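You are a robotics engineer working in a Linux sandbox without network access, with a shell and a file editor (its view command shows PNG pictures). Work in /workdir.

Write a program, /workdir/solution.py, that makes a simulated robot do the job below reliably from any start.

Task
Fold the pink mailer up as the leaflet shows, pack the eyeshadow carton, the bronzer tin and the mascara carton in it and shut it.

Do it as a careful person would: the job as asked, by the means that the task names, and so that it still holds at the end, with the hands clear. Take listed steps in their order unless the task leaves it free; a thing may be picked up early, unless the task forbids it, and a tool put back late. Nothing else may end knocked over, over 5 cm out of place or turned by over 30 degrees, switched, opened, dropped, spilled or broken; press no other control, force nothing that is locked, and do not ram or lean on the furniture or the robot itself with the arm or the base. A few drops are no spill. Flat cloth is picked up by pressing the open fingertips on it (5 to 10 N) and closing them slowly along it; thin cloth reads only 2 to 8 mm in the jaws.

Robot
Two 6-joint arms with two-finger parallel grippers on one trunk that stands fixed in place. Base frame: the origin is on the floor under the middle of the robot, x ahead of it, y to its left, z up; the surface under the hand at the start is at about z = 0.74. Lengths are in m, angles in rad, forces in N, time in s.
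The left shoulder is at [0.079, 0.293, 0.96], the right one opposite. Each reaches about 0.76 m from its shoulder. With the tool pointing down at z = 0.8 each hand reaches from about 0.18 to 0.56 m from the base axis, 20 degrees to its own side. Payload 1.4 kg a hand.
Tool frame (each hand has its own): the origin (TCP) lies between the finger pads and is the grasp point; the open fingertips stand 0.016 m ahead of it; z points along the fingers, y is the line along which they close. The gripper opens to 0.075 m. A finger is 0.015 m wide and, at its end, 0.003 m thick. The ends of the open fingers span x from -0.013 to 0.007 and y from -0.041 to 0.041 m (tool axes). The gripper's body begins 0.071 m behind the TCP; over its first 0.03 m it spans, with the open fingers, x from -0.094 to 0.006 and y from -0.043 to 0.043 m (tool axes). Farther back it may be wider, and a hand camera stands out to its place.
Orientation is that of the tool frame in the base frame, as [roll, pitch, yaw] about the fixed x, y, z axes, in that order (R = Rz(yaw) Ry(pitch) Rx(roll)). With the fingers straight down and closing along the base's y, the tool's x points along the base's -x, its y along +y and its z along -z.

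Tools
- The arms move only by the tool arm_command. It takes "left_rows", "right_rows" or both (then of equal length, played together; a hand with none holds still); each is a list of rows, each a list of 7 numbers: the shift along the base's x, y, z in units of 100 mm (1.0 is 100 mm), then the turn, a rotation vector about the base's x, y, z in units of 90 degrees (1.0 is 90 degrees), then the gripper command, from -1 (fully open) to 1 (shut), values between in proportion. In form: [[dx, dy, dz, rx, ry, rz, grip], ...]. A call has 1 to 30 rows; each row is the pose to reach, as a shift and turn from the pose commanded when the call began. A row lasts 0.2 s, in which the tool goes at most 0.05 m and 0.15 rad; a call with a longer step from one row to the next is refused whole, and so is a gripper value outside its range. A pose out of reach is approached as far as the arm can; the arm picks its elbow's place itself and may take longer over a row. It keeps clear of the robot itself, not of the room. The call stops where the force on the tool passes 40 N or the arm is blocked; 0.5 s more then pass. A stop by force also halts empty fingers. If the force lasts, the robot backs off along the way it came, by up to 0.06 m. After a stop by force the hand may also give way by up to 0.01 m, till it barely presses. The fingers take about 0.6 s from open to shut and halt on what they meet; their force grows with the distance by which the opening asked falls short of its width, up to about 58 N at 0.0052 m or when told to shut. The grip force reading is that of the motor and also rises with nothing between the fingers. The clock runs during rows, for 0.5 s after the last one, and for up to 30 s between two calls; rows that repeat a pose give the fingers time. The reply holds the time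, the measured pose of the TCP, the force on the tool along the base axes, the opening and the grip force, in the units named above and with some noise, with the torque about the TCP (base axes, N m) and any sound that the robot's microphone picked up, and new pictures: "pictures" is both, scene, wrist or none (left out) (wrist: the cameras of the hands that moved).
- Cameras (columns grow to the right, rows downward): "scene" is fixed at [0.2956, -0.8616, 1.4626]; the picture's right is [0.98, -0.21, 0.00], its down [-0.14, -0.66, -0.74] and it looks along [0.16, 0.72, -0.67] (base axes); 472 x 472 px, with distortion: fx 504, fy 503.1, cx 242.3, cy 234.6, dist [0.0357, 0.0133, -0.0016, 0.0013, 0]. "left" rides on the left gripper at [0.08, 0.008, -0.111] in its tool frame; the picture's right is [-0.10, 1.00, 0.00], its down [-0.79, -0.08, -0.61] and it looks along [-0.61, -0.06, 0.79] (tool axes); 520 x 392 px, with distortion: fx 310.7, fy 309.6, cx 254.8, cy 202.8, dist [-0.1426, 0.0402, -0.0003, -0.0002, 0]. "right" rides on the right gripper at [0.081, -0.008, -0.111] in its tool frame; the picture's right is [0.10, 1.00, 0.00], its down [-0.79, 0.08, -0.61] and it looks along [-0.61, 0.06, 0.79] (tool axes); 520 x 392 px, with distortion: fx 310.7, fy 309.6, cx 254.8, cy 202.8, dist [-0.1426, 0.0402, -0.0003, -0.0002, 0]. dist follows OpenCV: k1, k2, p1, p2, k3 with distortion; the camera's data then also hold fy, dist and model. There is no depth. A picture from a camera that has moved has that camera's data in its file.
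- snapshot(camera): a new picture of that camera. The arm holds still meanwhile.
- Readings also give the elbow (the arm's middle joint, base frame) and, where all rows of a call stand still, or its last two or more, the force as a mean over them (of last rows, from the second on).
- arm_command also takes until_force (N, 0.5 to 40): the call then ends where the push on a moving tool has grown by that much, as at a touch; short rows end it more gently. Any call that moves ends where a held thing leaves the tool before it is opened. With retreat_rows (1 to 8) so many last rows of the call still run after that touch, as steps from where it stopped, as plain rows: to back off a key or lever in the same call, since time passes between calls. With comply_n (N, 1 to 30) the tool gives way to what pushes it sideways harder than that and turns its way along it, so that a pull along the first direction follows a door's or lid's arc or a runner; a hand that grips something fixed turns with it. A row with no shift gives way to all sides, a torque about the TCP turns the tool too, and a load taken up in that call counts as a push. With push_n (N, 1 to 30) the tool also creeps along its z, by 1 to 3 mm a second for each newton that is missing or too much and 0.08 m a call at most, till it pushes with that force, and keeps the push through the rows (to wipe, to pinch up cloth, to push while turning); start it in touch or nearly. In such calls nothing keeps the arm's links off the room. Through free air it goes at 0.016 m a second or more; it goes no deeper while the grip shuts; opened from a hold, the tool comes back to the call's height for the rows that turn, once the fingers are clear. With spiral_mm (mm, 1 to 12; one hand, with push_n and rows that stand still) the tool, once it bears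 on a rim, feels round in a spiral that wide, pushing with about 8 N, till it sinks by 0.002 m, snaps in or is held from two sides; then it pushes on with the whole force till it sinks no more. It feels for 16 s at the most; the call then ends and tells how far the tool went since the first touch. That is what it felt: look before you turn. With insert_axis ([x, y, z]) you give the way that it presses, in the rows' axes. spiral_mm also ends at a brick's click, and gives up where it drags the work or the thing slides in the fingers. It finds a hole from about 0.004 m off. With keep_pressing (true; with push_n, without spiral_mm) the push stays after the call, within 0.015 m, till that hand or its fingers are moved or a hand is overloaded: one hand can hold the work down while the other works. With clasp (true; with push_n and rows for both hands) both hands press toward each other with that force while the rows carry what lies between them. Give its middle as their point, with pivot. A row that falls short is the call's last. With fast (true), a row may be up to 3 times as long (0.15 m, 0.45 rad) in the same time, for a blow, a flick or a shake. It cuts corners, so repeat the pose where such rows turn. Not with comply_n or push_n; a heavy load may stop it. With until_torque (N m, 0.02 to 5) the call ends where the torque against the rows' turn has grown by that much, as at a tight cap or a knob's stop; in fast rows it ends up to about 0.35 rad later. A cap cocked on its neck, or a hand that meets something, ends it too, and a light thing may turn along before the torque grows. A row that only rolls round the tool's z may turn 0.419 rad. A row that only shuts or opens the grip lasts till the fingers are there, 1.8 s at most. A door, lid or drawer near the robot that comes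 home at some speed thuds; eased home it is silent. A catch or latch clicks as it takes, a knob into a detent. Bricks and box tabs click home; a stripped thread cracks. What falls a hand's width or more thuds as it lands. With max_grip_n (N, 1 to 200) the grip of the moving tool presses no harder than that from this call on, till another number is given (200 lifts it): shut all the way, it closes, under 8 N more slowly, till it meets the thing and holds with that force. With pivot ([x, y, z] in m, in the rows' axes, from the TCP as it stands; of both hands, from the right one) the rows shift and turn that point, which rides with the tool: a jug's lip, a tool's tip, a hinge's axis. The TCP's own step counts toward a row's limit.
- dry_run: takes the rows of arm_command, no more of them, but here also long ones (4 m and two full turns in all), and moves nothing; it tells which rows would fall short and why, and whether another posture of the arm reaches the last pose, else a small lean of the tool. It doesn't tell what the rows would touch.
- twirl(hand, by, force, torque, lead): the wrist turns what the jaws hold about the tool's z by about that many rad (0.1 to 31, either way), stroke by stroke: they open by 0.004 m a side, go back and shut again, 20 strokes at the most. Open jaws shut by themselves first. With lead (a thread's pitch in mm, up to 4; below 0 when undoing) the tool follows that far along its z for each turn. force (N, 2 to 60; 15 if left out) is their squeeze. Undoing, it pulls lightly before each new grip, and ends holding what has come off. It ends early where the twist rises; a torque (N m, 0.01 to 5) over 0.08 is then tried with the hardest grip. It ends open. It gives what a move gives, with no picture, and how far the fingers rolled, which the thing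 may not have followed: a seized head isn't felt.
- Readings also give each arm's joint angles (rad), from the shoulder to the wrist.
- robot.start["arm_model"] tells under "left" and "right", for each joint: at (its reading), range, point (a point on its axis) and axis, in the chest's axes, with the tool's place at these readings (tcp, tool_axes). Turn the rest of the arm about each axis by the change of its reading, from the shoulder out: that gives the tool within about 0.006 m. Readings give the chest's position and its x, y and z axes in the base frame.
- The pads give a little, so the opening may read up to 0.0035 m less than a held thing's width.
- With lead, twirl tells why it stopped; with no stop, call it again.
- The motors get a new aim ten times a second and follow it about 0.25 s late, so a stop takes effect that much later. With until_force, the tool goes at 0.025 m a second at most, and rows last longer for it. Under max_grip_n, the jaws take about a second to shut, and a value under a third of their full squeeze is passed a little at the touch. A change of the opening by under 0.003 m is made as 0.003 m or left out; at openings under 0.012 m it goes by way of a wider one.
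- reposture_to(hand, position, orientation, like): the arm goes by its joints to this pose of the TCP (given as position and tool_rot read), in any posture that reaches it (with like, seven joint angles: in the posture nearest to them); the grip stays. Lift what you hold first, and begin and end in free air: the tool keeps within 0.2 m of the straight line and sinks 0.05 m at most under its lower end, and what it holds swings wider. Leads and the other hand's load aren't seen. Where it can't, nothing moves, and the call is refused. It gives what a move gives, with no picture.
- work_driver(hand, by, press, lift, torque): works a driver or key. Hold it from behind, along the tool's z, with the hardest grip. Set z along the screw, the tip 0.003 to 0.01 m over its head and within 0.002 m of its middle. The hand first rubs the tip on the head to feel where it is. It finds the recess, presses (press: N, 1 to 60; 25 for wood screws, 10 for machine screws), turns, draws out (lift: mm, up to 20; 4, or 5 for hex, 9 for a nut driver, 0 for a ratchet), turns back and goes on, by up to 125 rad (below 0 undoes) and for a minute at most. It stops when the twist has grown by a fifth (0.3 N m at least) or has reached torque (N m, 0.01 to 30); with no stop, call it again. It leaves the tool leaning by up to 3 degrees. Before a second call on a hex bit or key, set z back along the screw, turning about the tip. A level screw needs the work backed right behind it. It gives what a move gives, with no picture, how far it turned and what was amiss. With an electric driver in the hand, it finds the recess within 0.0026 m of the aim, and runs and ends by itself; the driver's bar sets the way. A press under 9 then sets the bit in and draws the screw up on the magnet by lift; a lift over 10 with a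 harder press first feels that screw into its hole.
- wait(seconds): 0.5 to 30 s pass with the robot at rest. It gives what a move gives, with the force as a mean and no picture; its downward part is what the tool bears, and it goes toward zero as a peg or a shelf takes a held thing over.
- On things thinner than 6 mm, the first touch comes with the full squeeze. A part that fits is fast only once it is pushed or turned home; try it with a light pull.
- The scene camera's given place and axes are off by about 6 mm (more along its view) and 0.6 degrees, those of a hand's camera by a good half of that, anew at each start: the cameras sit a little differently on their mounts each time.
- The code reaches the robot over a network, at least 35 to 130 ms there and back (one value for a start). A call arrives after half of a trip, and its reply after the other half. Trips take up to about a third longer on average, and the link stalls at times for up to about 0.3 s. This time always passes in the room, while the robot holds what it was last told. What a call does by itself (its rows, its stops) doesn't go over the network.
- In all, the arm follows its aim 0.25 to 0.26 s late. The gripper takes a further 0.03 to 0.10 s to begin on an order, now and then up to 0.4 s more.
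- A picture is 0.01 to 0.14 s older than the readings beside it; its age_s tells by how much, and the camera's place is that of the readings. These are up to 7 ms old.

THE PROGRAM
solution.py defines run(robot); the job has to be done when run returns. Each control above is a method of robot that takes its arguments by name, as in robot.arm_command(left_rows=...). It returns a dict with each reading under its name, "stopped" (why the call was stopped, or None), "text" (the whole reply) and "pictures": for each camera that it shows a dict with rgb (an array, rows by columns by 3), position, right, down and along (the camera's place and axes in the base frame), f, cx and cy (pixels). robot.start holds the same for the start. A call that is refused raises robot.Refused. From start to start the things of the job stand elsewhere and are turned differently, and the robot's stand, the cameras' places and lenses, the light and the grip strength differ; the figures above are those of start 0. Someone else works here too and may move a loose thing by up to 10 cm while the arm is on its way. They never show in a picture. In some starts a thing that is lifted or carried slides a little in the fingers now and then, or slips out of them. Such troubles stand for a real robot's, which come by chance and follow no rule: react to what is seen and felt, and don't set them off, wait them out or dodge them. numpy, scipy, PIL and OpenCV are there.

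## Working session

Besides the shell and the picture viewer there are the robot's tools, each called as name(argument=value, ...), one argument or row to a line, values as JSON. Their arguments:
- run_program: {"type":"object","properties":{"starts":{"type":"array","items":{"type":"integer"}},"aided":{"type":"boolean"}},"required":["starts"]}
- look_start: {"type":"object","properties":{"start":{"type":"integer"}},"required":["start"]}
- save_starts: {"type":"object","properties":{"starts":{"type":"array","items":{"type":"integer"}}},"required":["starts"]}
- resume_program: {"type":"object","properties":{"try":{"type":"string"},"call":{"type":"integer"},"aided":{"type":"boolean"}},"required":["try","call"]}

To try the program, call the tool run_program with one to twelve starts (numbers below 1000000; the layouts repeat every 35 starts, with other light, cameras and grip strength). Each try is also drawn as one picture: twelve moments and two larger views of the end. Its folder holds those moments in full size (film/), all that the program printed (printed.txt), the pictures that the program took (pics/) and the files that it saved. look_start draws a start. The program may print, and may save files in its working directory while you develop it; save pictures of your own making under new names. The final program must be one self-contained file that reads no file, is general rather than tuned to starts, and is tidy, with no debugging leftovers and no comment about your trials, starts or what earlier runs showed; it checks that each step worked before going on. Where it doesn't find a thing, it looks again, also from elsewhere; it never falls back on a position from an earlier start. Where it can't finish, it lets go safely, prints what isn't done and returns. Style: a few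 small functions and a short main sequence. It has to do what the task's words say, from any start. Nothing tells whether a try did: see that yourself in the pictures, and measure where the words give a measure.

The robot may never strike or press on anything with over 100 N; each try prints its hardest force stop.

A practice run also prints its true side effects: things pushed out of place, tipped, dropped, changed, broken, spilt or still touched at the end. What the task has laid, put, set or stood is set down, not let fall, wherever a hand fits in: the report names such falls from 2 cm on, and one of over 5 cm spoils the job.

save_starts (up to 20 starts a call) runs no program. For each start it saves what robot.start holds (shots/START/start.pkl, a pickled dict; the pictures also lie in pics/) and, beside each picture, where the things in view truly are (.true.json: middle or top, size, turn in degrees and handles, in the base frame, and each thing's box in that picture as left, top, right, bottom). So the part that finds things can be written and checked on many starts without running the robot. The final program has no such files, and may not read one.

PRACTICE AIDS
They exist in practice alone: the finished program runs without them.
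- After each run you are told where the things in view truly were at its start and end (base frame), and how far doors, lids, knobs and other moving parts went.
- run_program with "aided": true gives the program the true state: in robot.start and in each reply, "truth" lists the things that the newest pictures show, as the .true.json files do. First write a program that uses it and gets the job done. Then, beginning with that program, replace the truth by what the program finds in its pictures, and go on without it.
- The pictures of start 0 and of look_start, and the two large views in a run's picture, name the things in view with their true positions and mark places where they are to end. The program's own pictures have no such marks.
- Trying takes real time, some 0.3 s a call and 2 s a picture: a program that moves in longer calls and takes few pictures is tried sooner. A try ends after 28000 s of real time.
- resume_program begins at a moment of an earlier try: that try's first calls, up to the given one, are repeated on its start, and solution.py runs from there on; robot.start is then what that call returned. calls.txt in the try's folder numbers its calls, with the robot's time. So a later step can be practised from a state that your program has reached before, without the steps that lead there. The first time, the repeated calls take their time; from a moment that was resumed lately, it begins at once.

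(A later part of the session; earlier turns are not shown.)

```bash
cd /workdir && cat exp.py && cat src/55_sides.py
```

```text
def run(robot):
    rig, m = load(robot, '040_start19/earsleft')
    L, R = rig.arms
    m.fold.update({'back':73,'front':77.6}); m.centre[:2]=(.3725,-.0035); m.R=yawed(-89)
    fold_side(rig,R,m)
    park(rig,L,R); cheat(rig,m); save(rig,m,'sideR')


def sided(arm, azimuth, tilt, camera):
    """`aimed`, as written for the right arm, for this arm."""
    return aimed(90 + arm.side * (azimuth - 90), tilt, 90 + arm.side * (camera - 90))


# how the fingers are aimed while an ear stands at an angle
EAR_AIMS = {'back': ((0, 180, 61, 278), (45, 190, 59, 281), (95, 150, 53, 239), (142, 106, 44, 250)),
            'front': ((10, 95, 35, 195), (45, 145, 45, 225), (95, 158, 51, 232), (142, 170, 55, 242))}


def fold_ear(rig, arm, mailer, wall, hold, top):
    name, holder = f'{arm.name} {wall} ear', rig.other(arm)

    def goal(angle, force=0, gap=0):
        spot = 135 * arm.side, np.interp(angle, (0, 60), (65, 71)) * (1 if wall == 'back' else -1)
        return behind(mailer, {name: angle}, name, spot, sided(arm, *between(angle, EAR_AIMS[wall])), force, gap)

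    first = goal(mailer.fold[name], 0, 10)
    clear = (45 * arm.side, 0, 40) if wall == 'back' else (10 * arm.side, -25, 80)
    rig.move({arm: [aside(mailer, first, clear)]}, step=None, max_grip_n=30)
    rig.move({arm: [first]})
    for angles in np.linspace(mailer.fold[name], top, 9).reshape(3, 3):
        path = [goal(angle, 1.6) for angle in angles]
        rig.move({arm: path, holder: bracing(hold, path)}, pictures='wrist')
        tr(rig, name + f' {angles[-1]:.0f} ' + where(arm, mailer))
        assert np.linalg.norm(arm.pose()[0] - path[-1].p) < 0.025
    rig.take(rig.robot.wait(seconds=8))
    path = [goal(angle) for angle in (125, 105, 85, 70)]
    rig.move({arm: path + [aside(mailer, path[-1], (60 * arm.side, 0, 60))], holder: bracing(hold, path)})


def fold_ears(rig, arm, mailer):
    holder = rig.other(arm)
    hold = take_hold(rig, holder, mailer, (-212 * arm.side, -3), sided(arm, 0, 8, 180), 0.048)
    for wall in ('back', 'front'):
        fold_ear(rig, arm, mailer, wall, hold, 150)
        mailer.fold[f'{arm.name} {wall} ear'] = 88
    let_go(rig, holder, mailer, hold)


def leaned(axes, degrees):
    """The axes, turned about the line of closing so that the fingers' flare stays behind the tips."""
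    return axes @ turn([0, -np.radians(degrees), 0])


# the inner fingertip (u, z), the outer one (u, z), as the inner wall rolls over
ROLL = ((81, 118, 119, 53), (60, 105, 103, 44), (48, 83, 102, 48), (49, 58, 102, 44), (62, 37, 102, 37), (79, 26, 101, 26))


def fold_side(rig, arm, mailer):
    holder, s, outer = rig.other(arm), arm.side, arm.name + ' outer wall'

    def under(angle, force=0, blank=mailer, u=217):
        axes = leaned(sided(arm, 180, 59, 270), np.interp(angle, (10, 70), (0, 28)))
        return behind(blank, {outer: angle}, outer, (s * u, 0), axes, force)

    def astride(u0, z0, u1, z1, opening=None):
        axes = leaned(sided(arm, 180, np.degrees(np.arctan2(z0 - z1, u1 - u0)), 270), 28)
        return place(mailer, (s * (u0 + u1) / 2, 0, (z0 + z1) / 2), axes, min(OPEN, np.hypot(u1 - u0, z1 - z0) / 1000) if opening is None else opening)

    target = Mailer(0.38, 0, -90)
    first = under(4, 0, target)
    carry(rig, holder, mailer, target, (0, 0, 38), 25 * s, 18, [aside(target, first, (s * u, 0, z)) for u, z in ((60, 60), (55, 0), (0, 0))])
    cheat(rig, mailer, 'propped', holder)
    hold = take_hold(rig, holder, mailer, (-48 * s, -4), sided(arm, 0, 22, 190))
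    path = [under(angle, 1) for angle in (10, 25, 40, 55, 70, 82)] + [under(89, 1.3, u=184)]
    rig.move({arm: path, holder: bracing(hold, path)}, pictures='both')
    tr(rig, 'up ' + where(arm, mailer))
    save(rig, mailer, 'up')
    rig.move({arm: [astride(*ROLL[0])]}, rest=3, max_grip_n=15, pictures='both')
    tr(rig, 'open ' + where(arm, mailer))
    for knot in ROLL[1:]:
        rig.move({arm: [astride(*knot)]}, step=0.008, pictures='both')
        tr(rig, f'{knot} w{arm.width * 1000:.1f} ' + where(arm, mailer))
    for force in (8, 15, 30, 55):
        rig.move({arm: [astride(89, 24, 99, 24, SHUT)]}, rest=5, max_grip_n=force, pictures='both')
        tr(rig, f'G{force} w{arm.width * 1000:.1f} ' + where(arm, mailer) + str([t for t in rig.reply['text'].split('\n') if 'ound' in t or 'lick' in t]))
    rig.move({arm: [astride(79, 26, 109, 26)]}, rest=4, pictures='both')
    tr(rig, 'opened')
    rig.move({arm: [aside(mailer, astride(79, 26, 109, 26), (0, -45, 90))]})
    let_go(rig, holder, mailer, hold)
```

```bash
cd /workdir && cat src/10_arm.py src/20_model.py src/50_fold.py dev.py mk.sh
```

```text
"""Folds the pink mailer, packs the three cosmetics in it and shuts it."""
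import copy
from collections import namedtuple

import cv2
import numpy as np
from scipy.optimize import least_squares
from scipy.spatial.transform import Rotation

TABLE = 0.74
UP = np.array([0.0, 0.0, 1.0])
OPEN, SHUT = 0.075, 0.0
TIP = np.array([0.001, 0.0, 0.016])  # the middle of the fingers' ends, in the tool frame


class Trouble(Exception):
    """A step has not worked."""


def turn(vector):
    return cv2.Rodrigues(np.asarray(vector, float))[0]


def turn_of(R):
    return Rotation.from_matrix(R).as_rotvec()


def yawed(degrees):
    return turn(UP * np.radians(degrees))


def unit(vector):
    return np.asarray(vector, float) / np.linalg.norm(vector)


def sin(degrees):
    return np.sin(np.radians(degrees))


def cos(degrees):
    return np.cos(np.radians(degrees))


def facing(fingers, camera):
    """The tool's axes, from where its fingers point and to which side its camera stands."""
    z = unit(fingers)
    y = unit(np.cross(z, camera))
    return np.array([np.cross(y, z), y, z]).T


# ------------------------------------------------------------------------------ the arms

class Arm:
    """One arm. Its poses are the true ones of the fingertips; `error` tells how the readings differ from them."""

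    FRICTION = np.array([0.0045, 0.013, 0.009, 0.0065, 0.0075, 0.0055])  # how far each joint trails its aim
    STIFFNESS = np.array([80, 80, 80, 10, 10, 10])  # N m for each rad
    BACKLASH = np.radians([0.18, 0.05, 0, 0, 0.05, 0])
    DROOP = np.radians([0, 0.05, 0.05, 0.5, 0.6, 0])  # for each N m
    PLAY = np.radians([0, 0, 0, 0.14, 0.1, 0])
    # joint offsets, shift and turn of the shoulder, shift and turn of the camera on its mount
    ERROR_SIZE = np.repeat([0.02, 0.05, 0.008, 0.012, 0.004, 0.008], 3)

    def __init__(self, name, start):
        model, joints = start['arm_model'][name], [0, 1, 3, 4, 5, 6]
        chest = np.array(start['chest position'])
        self.name, self.side = name, 1 if name == 'right' else -1
        self.zero, self.range = np.array(model['at'])[joints], np.array(model['range'])[joints]
        self.points = np.array(model['point'])[joints] + chest
        self.axes = np.array([unit(model['axis'][k]) for k in joints])
        self.tcp = np.array(model['tcp']) + chest
        self.tool = turn(turn_of(np.array(model['tool_axes']).T))
        self.error = np.zeros(18)
        self.q = self.zero
        self.opening = start[name + '_width']
        self.read(start)
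        self.forget_aim()
        view = View(start['pictures'][name])
        p, R = self.chain(self.q)[:2]
        self.mount = (R.T @ (view.C - p), R.T @ view.R)

    def read(self, reply):
        self.reading = (np.array(reply[self.name + '_position']),
                        Rotation.from_euler('xyz', reply[self.name + '_tool_rot']).as_matrix())
        seed = np.delete(reply[self.name + '_joint angles'], 2)
        self.q = self.solve(*self.reading, seed, exact=True)[0]
        self.width = reply[self.name + '_width']

    def forget_aim(self):
        self.aim = self.sent = self.q
        self.lead, self.push, self.commanded = np.zeros(6), np.zeros(3), self.reading

    def chain(self, q):
        """The TCP's pose as the robot reckons it, with a point on each joint's axis, and the axes."""
        R, t, points, axes = np.eye(3), np.zeros(3), [], []
        for point, axis, angle in zip(self.points, self.axes, q - self.zero):
            points.append(R @ point + t)
            axes.append(R @ axis)
            joint = turn(axis * angle)
            t, R = t + R @ (point - joint @ point), R @ joint
        return R @ self.tcp + t, R @ self.tool, np.array(points), np.array(axes)

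    def sag(self, q, load=0):
        """What the joints turn, unread, under the arm's weight and its load and in their backlash."""
        p, R, P, axes = self.chain(q)
        centres = np.array([(P[1] + P[2]) / 2, (P[2] + P[3]) / 2, P[3], P[4], p + R @ [-0.04, 0, -0.11]])
        borne = (np.arange(6)[:, None] <= [1, 2, 2, 3, 5]) * np.array([1.2, 0.9, 0.4, 0.4, 0.8])
        lever = borne @ centres - borne.sum(1)[:, None] * P
        torque = 9.81 * (axes[:, 1] * lever[:, 0] - axes[:, 0] * lever[:, 1]) - load
        return self.DROOP * torque + self.PLAY * np.tanh(20 * torque) - self.BACKLASH * self.lead / self.FRICTION

    def true_chain(self, q, error):
        p, R, points, axes = self.chain(q + error[:6])
        tilt, shoulder = turn(error[9:12]), self.points[0]
        return shoulder + tilt @ (p + R @ TIP - shoulder) + error[6:9], tilt @ R, points, axes

    def pose(self, q=None):
        """The fingertips' pose now, or at these joint angles."""
        return self.true_chain(self.joints() if q is None else q + self.sag(q), self.error)[:2]

    def joints(self):
        """The joints' angles now, with what they give way unread."""
        behind = self.sent - self.q
        return self.q + self.sag(self.q, self.STIFFNESS * (behind - np.clip(behind, -self.FRICTION, self.FRICTION)))

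    def lens(self, error):
        """The camera's place and axes, from the fingertips."""
        return self.mount[0] - TIP + error[12:15], turn(error[15:18]) @ self.mount[1]

    def camera(self, q, error):
        p, R = self.true_chain(q, error)[:2]
        place, axes = self.lens(error)
        return p + R @ place, R @ axes

    def solve(self, p, R, q, exact=False):
        """Joint angles near q for a pose of the fingertips (exact: for a reading of the TCP), and the miss."""
        for _ in range(40):
            at, now, points, axes = self.chain(q) if exact else self.true_chain(q + self.sag(q), self.error)
            miss = np.r_[p - at, 0.2 * turn_of(R @ now.T)]
            if np.abs(miss).max() < 5e-5:
                break
            J = np.vstack([np.cross(axes, at - points).T, 0.2 * axes.T])
            step = J.T @ np.linalg.solve(J @ J.T + 1e-5 * np.eye(6), miss)
            margin = -0.1 if exact else 0.03
            q = np.clip(q + step * min(1, 0.4 / np.abs(step).max()), self.range[:, 0] + margin, self.range[:, 1] - margin)
        return q, np.linalg.norm(miss)

    def aim_at(self, q, push):
        """The joint angles to send so that the soft joints, for all their friction, come to q and push so hard."""
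        p, R, points, axes = self.chain(q)
        load = np.cross(axes, p + R @ TIP - points) @ push
        self.lead = np.clip(self.lead + 8 * (q - self.aim), -self.FRICTION, self.FRICTION)
        self.aim, self.push = q, push
        return np.clip(q + self.lead + load * (1 / self.STIFFNESS + self.DROOP), *(self.range + (0.005, -0.005)).T)

    def way_to(self, goal, count):
        """So many sets of joint angles to send for a straight way to the goal."""
        (p, R), push = self.pose(self.aim), self.push
        twist, way = turn_of(goal.R @ R.T), []
        for f in np.arange(1, count + 1) / count:
            target = p + f * (goal.p - p), turn(f * twist) @ R
            q, miss = self.solve(*target, self.aim)
            if miss > 0.001 and count == 1:
                q, miss = min((q, miss), self.solve(*target, self.zero), key=lambda each: each[1])
            if miss > 0.012:
                raise Trouble(f"a pose is out of the {self.name} arm's reach")
            way.append(self.aim_at(q, push + f * (goal.push - push)))
        return way

    def rows_for(self, goal, step):
        p, R = self.pose(self.aim)
        far = max(np.linalg.norm(goal.p - p) / step, np.linalg.norm(turn_of(goal.R @ R.T)) / (5 * step))
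        return int(far + np.linalg.norm(goal.push - self.push) / 3) + 1

    def splits_for(self, q):
        """Into how many rows the way from what was last sent to q has to be cut."""
        poses = [self.chain(each)[:2] for each in np.linspace(self.sent, q, 4)]
        return int(3 * max(max(np.linalg.norm(b[0] - a[0]) / 0.04, np.linalg.norm(turn_of(b[1] @ a[1].T)) / 0.13)
                           for a, b in zip(poses, poses[1:]))) + 1


# the fingertips' place and axes, the opening, and the force with which they are to push there
Goal = namedtuple('Goal', 'p R opening push', defaults=(SHUT, np.zeros(3)))


class Rig:
    """Both arms, moved along lists of goals."""

    def __init__(self, robot):
        self.robot = robot
        self.left, self.right = Arm('left', robot.start), Arm('right', robot.start)
        self.arms = (self.left, self.right)
        self.reply = robot.start

    def other(self, arm):
        return self.left if arm is self.right else self.right

    def move(self, paths, step=0.02, rest=0, pictures='none', **options):
        """Plays the arms' paths together, straight from goal to goal (with step None: by the joints)."""
        rows = {arm: [] for arm in paths}
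        for k in range(max(map(len, paths.values()))):
            goals = {arm: Goal(*path[min(k, len(path) - 1)]) for arm, path in paths.items()}
            count = max(arm.rows_for(goal, step) for arm, goal in goals.items()) if step else 1
            for knots in zip(*(arm.way_to(goal, count) for arm, goal in goals.items())):
                splits = max(arm.splits_for(q) for arm, q in zip(goals, knots))
                for (arm, goal), q in zip(goals.items(), knots):
                    rows[arm] += [(*arm.chain(each)[:2], goal.opening) for each in np.linspace(arm.sent, q, splits + 1)[1:]]
                    arm.sent, arm.opening = q, goal.opening
        rows = {arm: each + each[-1:] * rest for arm, each in rows.items()}
        total = max(map(len, rows.values()))
        for first in range(0, total, 30):
            self.play({arm: each[first:first + 30] for arm, each in rows.items()},
                      pictures=pictures if first + 30 >= total else 'none', **options)

    def play(self, rows, **options):
        """One call. A stop or a refusal raises Trouble."""
        for arm, each in rows.items():
            p0, R0 = arm.commanded
            options[arm.name + '_rows'] = [np.r_[(p - p0) * 10, turn_of(R @ R0.T) * 2 / np.pi, 1 - 2 * w / OPEN].tolist()
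                                           for p, R, w in each]
            arm.commanded = each[-1][:2]
        try:
            self.take(self.robot.arm_command(**options))
            fault = self.reply['stopped'] or next((s for s in self.reply['text'].split('\n') if 'reach' in s), None)
        except self.robot.Refused as refusal:
            fault = str(refusal)
        if fault:
            for arm in rows:
                arm.forget_aim()
            raise Trouble(fault)

    def take(self, reply):
        self.reply = reply
        for arm in self.arms:
            arm.read(reply)

    def view(self, arm):
        """What the arm's camera sees, from where it truly is."""
        picture = self.reply.get('pictures', {}).get(arm.name) or self.robot.snapshot(camera=arm.name)['pictures'][arm.name]
        view = View(picture)
        view.joints = arm.joints()
        view.C, view.R = arm.camera(view.joints, arm.error)
        view.pivot = view.C - 0.08 * view.R[:, 2]
        return view


# ------------------------------------------------------------------------------ the mailer's shape

CARD = 3.0  # The mailer's own measures are in mm: u to its right, v toward its lid, z up from the table.


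class Panel:
    """A flat piece of the blank: its outline, which sides of that are cut edges, and its crease."""

    def __init__(self, parent, hinge, out, outline, cuts):
        self.parent, self.cuts = parent, cuts
        self.hinge, self.out = np.r_[hinge, 0.0], np.r_[out, 0.0]
        self.axis = np.cross(self.out, UP)
        self.outline = np.array(outline, float)
        self.mask = np.zeros((460, 520), np.uint8)
        cv2.fillPoly(self.mask, [np.round((self.outline + (260, 140)) * 16).astype(np.int32)], 1, shift=4)


def die_cut():
    def both(half):
        return half + [(-u, v) for u, v in half[::-1] if u]

    notch = [(11, -127.2), (9.5, -121.7), (5.5, -117.7), (0, -116.2)]
    tuck = [(82.7, 237), (82.7, 282), (79.3, 292), (72, 299.6), (63, 302.3)]
    ear = [(95, 59), (142, 59), (146.2, 63), (146.2, 108.2), (123, 123), (95, 125.5)]
    wing = [(86.8, 129.3), (100, 131.2), (115, 138.8), (130, 152), (141.3, 165.8), (148.3, 177.5), (148.3, 209.5), (86.8, 231)]
    inner = [(176.1, -53), (244, -50.5), (244, -39), (244, -19), (244, 19), (244, 39), (244, 50.5), (176.1, 53)]
    panels = {
        'floor': Panel(None, (0, 0), (0, 0), both([(98.3, -56.5), (98.3, 56.5)]), []),
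        'front': Panel('floor', (0, -56.5), (0, -1), both([(95, -56.5), (95, -127.2)] + notch), range(1, 9)),
        'back': Panel('floor', (0, 56.5), (0, 1), both([(95, 56.5), (95, 127.4)]), []),
        'lid': Panel('back', (0, 127.4), (0, 1), both([(86.8, 127.4), (86.8, 237)]), []),
        'flap': Panel('lid', (0, 237), (0, 1), both(tuck), range(9))}
    for side, s in (('right', 1), ('left', -1)):
        for name, parent, outline, cuts in (
                ('outer wall', 'floor', [(98.3, -57.6), (169.4, -57.6), (169.4, 57.6), (98.3, 57.6)], [0, 2]),
                ('wall top', side + ' outer wall', [(169.4, -53), (176.1, -53), (176.1, 53), (169.4, 53)], [0, 2]),
                ('inner wall', side + ' wall top', inner, [0, 1, 3, 5, 6]),
                ('front ear', 'front', [(u, -v) for u, v in ear], [0, 2, 3, 4]),
                ('back ear', 'back', ear, [0, 2, 3, 4]),
                ('wing', 'lid', wing, range(7))):
            panels[side + ' ' + name] = Panel(parent, (s * outline[0][0], 0), (s, 0), np.multiply(outline, (s, 1)), cuts)
    return panels


PANELS = die_cut()
NAMES = list(PANELS)


def carriers(name):
    """The creases that move this panel."""
    return [] if name == 'floor' else [name] + carriers(PANELS[name].parent)


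CUT, CREASE, SLOT = range(3)


def edge_points():
    """Points along all edges: panel, u, v, the way out of the card (two numbers) and the kind of edge."""
    points = []

    def line(k, a, b, out, kind):
        n = max(1, round(np.linalg.norm(b - a) / 4))
        points.extend([k, *(a + (i + 0.5) / n * (b - a)), *out, kind] for i in range(n))

    for k, panel in enumerate(PANELS.values()):
        outline = panel.outline
        sense = np.sign(cv2.contourArea(outline.astype(np.float32), True))
        for i in panel.cuts:
            a, b = outline[i], outline[(i + 1) % len(outline)]
            line(k, a, b, sense * unit([b[1] - a[1], a[0] - b[0]]), CUT)
        if panel.parent:
            line(k, *outline[np.abs((outline - panel.hinge[:2]) @ panel.out[:2]) < 0.1], -panel.out[:2], CREASE)
    for s, t in ((1, 1), (1, -1), (-1, 1), (-1, -1)):
        slot = np.array([(89.3, 18.3), (92.7, 18.3), (92.7, 39.7), (89.3, 39.7)]) * (s, t)
        for a, b, out in ((0, 3, (s, 0)), (1, 2, (-s, 0)), (0, 1, (0, t)), (3, 2, (0, -t))):
            line(0, slot[a], slot[b], out, SLOT)
    return np.array(points)


EDGES = edge_points()
MOVED_BY = np.array([[crease in carriers(name) for crease in NAMES] for name in NAMES])
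MASKS = np.array([panel.mask for panel in PANELS.values()], bool)
< truncated lines 329-335 >
... self.R = np.array([x, y, TABLE]), yawed(yaw)
        self.fold = dict.fromkeys(NAMES, 0.0)

    @property
    def yaw(self):
        return np.degrees(np.arctan2(self.R[1, 0], self.R[0, 0]))

    def folded(self, angles):
        other = copy.deepcopy(self)
        other.fold.update(angles)
        return other

    def world(self, uvz):
        return self.centre + np.asarray(uvz) @ self.R.T / 1000

    def local(self, point):
        return (point - self.centre) @ self.R * 1000

    def frames(self):
        """Each panel's turn and shift: from a point of the flat blank's middle plane (m) to the room."""
        frames = {'floor': (self.R, self.world([0, 0, CARD / 2]))}
        for name, panel in list(PANELS.items())[1:]:
            R, t = frames[panel.parent]
            bend, hinge = turn(panel.axis * np.radians(self.fold[name])), panel.hinge / 1000
            frames[name] = (R @ bend, t + R @ (hinge - bend @ hinge))
        return tuple(np.array(each) for each in zip(*frames.values()))

    def on(self, name, uvz):
        """Where a point of the flat blank has got to with its panel."""
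        R, t = (each[NAMES.index(name)] for each in self.frames())
        return t + np.asarray(uvz) @ R.T / 1000


# ------------------------------------------------------------------------------ folding

SPRING = 20  # degrees by which a crease springs back


def place(mailer, uvz, axes, opening=SHUT, push=(0, 0, 0)):
    """A goal that is given in the mailer's frame."""
    return Goal(mailer.world(uvz), mailer.R @ axes, opening, mailer.R @ push)


def aimed(azimuth, tilt, camera):
    """Axes with the fingers tilted from straight down toward an azimuth (0 is u, 90 is v), the camera toward another."""
    return turn(np.radians(tilt) * np.array([sin(azimuth), -cos(azimuth), 0])) @ facing(-UP, (cos(camera), sin(camera), 0))


def crack(rig, arm, mailer, name, edge, axes, sweep, dwell=0):
    """Bends a panel up with one hand: one fingertip holds the card down behind the crease while the other lifts the edge."""
    panel, angle = PANELS[name], mailer.fold[name]
    length = (np.r_[edge, 0] - panel.hinge) @ panel.out
    heel = np.r_[edge, CARD] + (length * cos(angle) - length - 71) * panel.out

    def goal(lean, up=0, press=0, width=None):
        swing = turn(panel.axis * np.radians(lean))
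        return place(mailer, heel + up * UP + swing @ panel.out * (width or 75) / 2, swing @ axes, SHUT if width else OPEN, -press * UP)

    rig.move({arm: [goal(-3, 80)]}, step=None, max_grip_n=15)
    rig.move({arm: [goal(-3, 12)]})
    rig.move({arm: [goal(-3), goal(-3, 0, 8), goal(0, 0, 20)]}, step=0.005)
    rig.move({arm: [goal(0, 0, 20, 75)]}, rest=6)
    width = arm.width * 1000
    s = f'shut {width:.1f} ' + where(arm, mailer)
    rig.move({arm: [goal(lean, 0, 21 - lean / 6, width) for lean in np.linspace(0, sweep, 4)[1:]]}, step=0.008)
    tr(rig, s + f' > w {arm.width * 1000:.1f} ' + where(arm, mailer))
    rig.take(rig.robot.wait(seconds=dwell))
    rig.move({arm: [goal(sweep / 2, 0, 14, width), goal(sweep / 2, 0, 6)]}, rest=2)
    rig.move({arm: [goal(sweep / 3, 8), goal(0, 90)]}, rest=1, pictures='wrist')


def behind(mailer, folds, name, spot, axes, force=0, gap=0, face=1):
    """The goal of a fingertip that pushes on a panel's outer face (-1: inner) while the creases are folded so."""
    R, t = (each[NAMES.index(name)] for each in mailer.folded(folds).frames())
    return Goal(t + R @ np.r_[spot, -face * (3 + gap)] / 1000, mailer.R @ axes, SHUT, face * force * R[:, 2])


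def aside(mailer, goal, shift):
    """The goal, so many mm away along the mailer's axes, and without its push."""
    return Goal(goal.p + mailer.R @ shift / 1000, goal.R, goal.opening)


def bracing(hold, goals):
    """The holding hand's goals while the other one goes through these."""
    return [hold._replace(push=hold.push - 0.5 * goal.push * (1, 1, 0)) for goal in goals]


def take_hold(rig, arm, mailer, spot, axes, opening=SHUT):
    """Presses the card down with the fingertips."""
    hold = place(mailer, (*spot, CARD), axes, opening, -16 * UP)
    rig.move({arm: [aside(mailer, hold, -110 * axes[:, 2])]}, step=None, max_grip_n=30)
    rig.move({arm: [aside(mailer, hold, -10 * axes[:, 2]), aside(mailer, hold, (0, 0, 0)), hold]})
    return hold


def let_go(rig, arm, mailer, hold):
    rig.move({arm: [aside(mailer, hold, (0, 0, 0)), Goal(hold.p - 0.11 * hold.R[:, 2], hold.R, hold.opening)]})


def carry(rig, arm, mailer, target, lift, u=0, lean=0, meanwhile=None):
    """Lifts the mailer by its front wall and sets it down at the target. Meanwhile the other hand may go a way under it."""
    def goal(opening, back=0, lean=0, lift=(0, 0, 0)):
        angle = mailer.fold['front'] - lean
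        p = mailer.folded({'front': angle}).on('front', (u, -102 - back, 0))
        return Goal(p + mailer.R @ lift / 1000, mailer.R @ aimed(90, 90 - angle, 90 - 90 * arm.side), opening)

    rig.move({arm: [goal(0.045, 70)]}, step=None, max_grip_n=30)
    rig.move({arm: [goal(0.045)]})
    rig.move({arm: [goal(SHUT)]}, rest=4)
    tr(rig, f'pinched {arm.width * 1000:.1f} ' + where(arm, mailer))
    path = [goal(SHUT, 0, lean, (0, 0, min(lift[2], 40)))]
    mailer.centre, mailer.R = target.centre, target.R
    rig.move({arm: path + [goal(SHUT, 0, lean, lift)]})
    if meanwhile:
        rig.move({rig.other(arm): meanwhile[:1]}, step=None, pictures='both')
        tr(rig, 'lifted ' + where(arm, mailer))
        rig.move({rig.other(arm): meanwhile[1:]})
    rig.move({arm: [goal(SHUT, 0, 3, (0, 0, 1))]})
    rig.move({arm: [goal(0.045, 0, 3, (0, 0, 1))]}, rest=2)
    rig.move({arm: [goal(0.045, 60)]})


def between(x, table):
    """The row of a table at x, which is looked up in its first column."""
    table = np.array(table, float)
    return np.array([np.interp(x, table[:, 0], column) for column in table.T[1:]])


def fold_back(rig, mailer, top):
    left, right = rig.arms

    def on_flap(angle, force=0, blank=mailer):
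        axes = aimed(*between(angle, ((95, 178, 59, 268), (130, 225, 38, 310))))
        return behind(blank, {'back': angle, 'lid': 7 * force}, 'flap', (62, 254), axes, force)

    def on_wall(angle, force=0, v=113):
        axes = aimed(*between(angle, ((85, 216, 66, 296), (110, 233, 45, 297), (132, 243, 32, 297))))
        return behind(mailer, {'back': angle}, 'back', (62, v), axes)._replace(push=mailer.R @ (0, -0.27 * force, -force))

    target = Mailer(0.375, 0, -108)
    first = on_flap(1.5, 0, target)
    carry(rig, left, mailer, target, (0, 16, 125), meanwhile=[aside(target, first, shift) for shift in ((60, 0, 70), (50, 0, 0), (0, 0, 0))])
    cheat(rig, mailer, 'propped')
    hold = take_hold(rig, left, mailer, (-5, -16), aimed(49, 23, 266))
    path = [on_flap(angle, 1.4) for angle in (10, 25, 40, 55, 68, 80)] + [on_flap(60), on_flap(40)]
    rig.move({right: path, left: bracing(hold, path)})
    let_go(rig, left, mailer, hold)
    cheat(rig, mailer, 'half')
    hold = take_hold(rig, left, mailer, (-210, 0), aimed(0, 0, -90), 0.055)
    path = [on_flap(angle, 1.1) for angle in (50, 70, 90, 105, 120, 132)]
    rig.move({right: path, left: bracing(hold, path)}, pictures='scene')
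    tr(rig, '132 ' + where(right, mailer))
    save(rig, mailer, 'over')
    rig.move({right: [on_wall(136, 1.5, 190), on_wall(135, 2.5, 135), on_wall(135, 4)]}, pictures='scene')
    tr(rig, 'slid ' + where(right, mailer))
    rig.move({right: [on_wall(140, 9), on_wall(top, 15)]}, step=0.005, pictures='scene')
    tr(rig, 'pressed ' + where(right, mailer))
    rig.take(rig.robot.wait(seconds=10))
    cheat(rig, copy.deepcopy(mailer), 'dwelt ' + where(right, mailer))
    path = [on_wall(135, 2)] + [on_wall(angle) for angle in (120, 105, 90, 78)]
    rig.move({right: path + [place(mailer, (175, 78, 60), aimed(195, 60, 285))]})
    let_go(rig, left, mailer, hold)


def fold_front(rig, mailer, top):
    left, right = rig.arms
    hold = take_hold(rig, left, mailer, (-60, 30), aimed(0, 22, -100))

    def goal(angle, force=0):
        lean = np.interp(angle, (20, 70, 150), (6, 25, 15))
        goal = behind(mailer, {'front': angle}, 'front', (55, np.interp(angle, (20, 75), (-120, -108))),
                      facing((-0.45, sin(lean), -cos(lean)), (1, 0, 0)), force, np.interp(angle, (20, 75), (25, 0)))
        goal.p[2] = max(goal.p[2], TABLE + 0.005)
        return goal

    first = goal(mailer.fold['front'])
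    rig.move({right: [aside(mailer, first, (0, -10, 90))]}, step=None, max_grip_n=30)
    rig.move({right: [aside(mailer, first, (0, -10, 0)), first]})
    for path in ([goal(angle, 3)._replace(push=mailer.R @ (0, 4, 1)) for angle in (mailer.fold['front'], 35, 50)], [goal(angle, 3.5) for angle in (70, 90, 110, 130)], [goal(140, 4), goal(top, 12)]):
        rig.move({right: path, left: bracing(hold, path)})
        tr(rig, 'front ' + where(right, mailer))
    rig.take(rig.robot.wait(seconds=10))
    tr(rig, 'dwelt ' + where(right, mailer))
    path = [goal(angle) for angle in (130, 110, 90, 72)]
    rig.move({right: path, left: bracing(hold, path)})
    rig.move({right: [aside(mailer, path[-1], (0, -10, 90))]})
    let_go(rig, left, mailer, hold)


# ---- development harness (not part of the final program)
import pickle, os, time
np.set_printoptions(suppress=True, linewidth=200)
class Counter:
    def __init__(s, robot, n=0):
        s.r, s.n, s.start, s.Refused, s.truth = robot, n, robot.start, robot.Refused, {}
        s.note(robot.start)
    def note(s, r):
        for t in (r.get('truth') or []) if isinstance(r, dict) else []:
            s.truth[t['name'].replace('pink mailer ', '')] = dict(t, n=s.n)
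    def __getattr__(s, name):
        f = getattr(s.r, name)
        def call(**kw):
            s.n += 1
            r = f(**kw); s.note(r)
            return r
        return call
def pack_state(o):
    if isinstance(o, Arm): return ('Arm', o.name)
    return o
def save(rig, mailer, tag, **extra):
    state = dict(n=rig.robot.n, arms={a.name: dict(vars(a)) for a in rig.arms}, mailer=dict(vars(mailer)), extra=extra, truth=rig.robot.truth, reply=rig.reply)
    pickle.dump(state, open(f'{tag}.ckpt', 'wb')); print(f'[ckpt {tag} call {rig.robot.n} t={rig.reply["time"]:.0f}]')
def restore(state, robot=None):
    rig = Rig.__new__(Rig); rig.robot = robot
    for n in ('left', 'right'):
        a = Arm.__new__(Arm); vars(a).update(state['arms'][n]); setattr(rig, n, a)
        if not hasattr(a,'sent'): a.sent=a.aim+a.lead; a.push=np.zeros(3)
    rig.arms = (rig.left, rig.right); rig.reply = state['reply']
    m = Mailer(0, 0, 0); vars(m).update(state['mailer'])
    return rig, m
def load(robot, path):
    state = pickle.load(open('/workdir/runs/' + path + '.ckpt', 'rb'))
    c = Counter(robot, state['n']); c.truth = {**state['truth'], **c.truth}
    rig, m = restore(state, c); rig.extra = state['extra']
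    d = np.abs(np.array(robot.start['right_position']) - state['reply']['right_position']).max() if 'right_position' in robot.start else -1
    if d > 5e-4 or d < 0: print('RESUME MISMATCH', d)
    return rig, m
def short(n): return ''.join(w[0].upper() for w in n.split()) if ' ' in n else n
SHOWN = {}
def tr(rig, tag=''):
    "prints what has changed"
    T = rig.robot.truth; m = T.get('pink mailer'); out = []
    now = {'': (m['centre'][0] * 1000, m['centre'][1] * 1000, m['centre'][2] * 1000 - 741, m['yaw'], m['tilt'])} if m else {}
    now.update({short(n): (t['now'],) for n, t in sorted(T.items()) if 'now' in t})
        if np.abs(np.subtract(v, SHOWN.get(k, 0))).max() > 1.6: SHOWN[k] = v; out.append((k + '=' if k else '@') + ','.join(f'{x:.0f}' for x in v))
    print(tag, ' '.join(out))
def where(arm, m):
    p, a = m.local(arm.pose()[0]), m.local(arm.pose(arm.aim)[0])
    return f"{arm.name[0]}{p.round(0)} e{(p - a).round(0)}"
LOG = []
def logview(rig, m, view, tag=''):
    LOG.append(dict(tag=tag, view={k: v for k, v in vars(view).items() if k not in ('light', 'pink')}, mailer=copy.deepcopy(vars(m)), truth=copy.deepcopy(rig.robot.truth), n=rig.robot.n,
                    arms={a.name: (*a.pose(), a.width) for a in rig.arms}))
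    pickle.dump(LOG[-1], open(f'view{len(LOG):03d}.pkl', 'wb'))
class Fake:
    "an ideal robot, for checking code and reach offline"
    class Refused(Exception): pass
    def __init__(s, rig):
        s.rig, s.n, s.truth, s.t = rig, 0, __import__('collections').defaultdict(lambda: dict(now=0)), 0; s.cmd = {a.name: a.commanded for a in rig.arms}; s.w = {a.name: a.width for a in rig.arms}; s.trace = []
    def arm_command(s, **kw):
        s.n += 1; r = dict(s.rig.reply, stopped=None, text=''); n = 0
        for a in s.rig.arms:
            rows = kw.get(a.name + '_rows')
            if rows:
                n = len(rows); X = np.vstack([np.zeros(7), rows]); st = np.linalg.norm(np.diff(X[:, :3], axis=0), axis=1).max() / 10
                an = max(np.linalg.norm(turn_of(turn(b[3:6] * np.pi / 2) @ turn(c[3:6] * np.pi / 2).T)) for b, c in zip(X, X[1:]))
                if st > .05 or an > .15: print('STEP', st, an)
                p, R = a.chain(a.aim)[:2]; r[a.name + '_position'] = p; r[a.name + '_tool_rot'] = Rotation.from_matrix(R).as_euler('xyz')
                r[a.name + '_joint angles'] = np.insert(a.aim, 2, 0); r[a.name + '_width'] = a.opening
        s.t += n * .2 + .5; r['time'] = s.t
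        return r
    def wait(s, seconds): return s.rig.reply
    def snapshot(s, camera): return pickle.load(open('/workdir/shots/0/start.pkl', 'rb'))
_way = Arm.way_to
def way_checked(self, goal, count):
    out = _way(self, goal, count); p, R = self.pose(self.aim); e = np.linalg.norm(p - goal.p); an = np.degrees(np.linalg.norm(turn_of(R @ goal.R.T)))
    if e > .004 or an > 1.5: print(f'IK {self.name} {e * 1000:.0f}mm {an:.0f}deg', goal.p.round(3), self.aim.round(2))
    return out
Arm.way_to = way_checked
OFFSET = np.array([-0.0125, -0.0005, 0])
def tname(n): return {'front': 'front wall', 'back': 'back wall', 'flap': 'tuck flap'}.get(n, n.replace(' wing', ' lid wing'))
def cheat(rig, m, tag='', arm=None):
    "mailer state from the truth"
    if isinstance(rig.robot, Fake): return
    if arm: rig.take(rig.robot.wait(seconds=0.5)); logview(rig, m, rig.view(arm), tag)
    s = rig.robot.snapshot(camera='scene'); T = rig.robot.truth
    t = T['pink mailer']; m.centre = np.r_[t['centre'][:2], TABLE] + OFFSET; m.R = yawed(t['yaw'])
    for n in NAMES[1:]:
        k = next((k for k in T if k == tname(n) or (n == 'flap' and 'flap' in k)), None)
        if k and rig.robot.n - T[k]['n'] < 3: m.fold[n] = T[k]['now']
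    tr(rig, '== ' + tag)
def force(a):
    p,R,P,A=a.chain(a.q); J=np.cross(A,p+R@TIP-P); W=1/(a.FRICTION*a.STIFFNESS)
    return np.linalg.lstsq(J*W[:,None],(a.sent-a.q)/a.FRICTION,rcond=None)[0]
#!/bin/bash
# builds an experiment: sources + harness + exp.py
cd /workdir; cat src/[1-8]*.py dev.py ${1:-exp.py} > solution.py; python3 -c "import solution"
```

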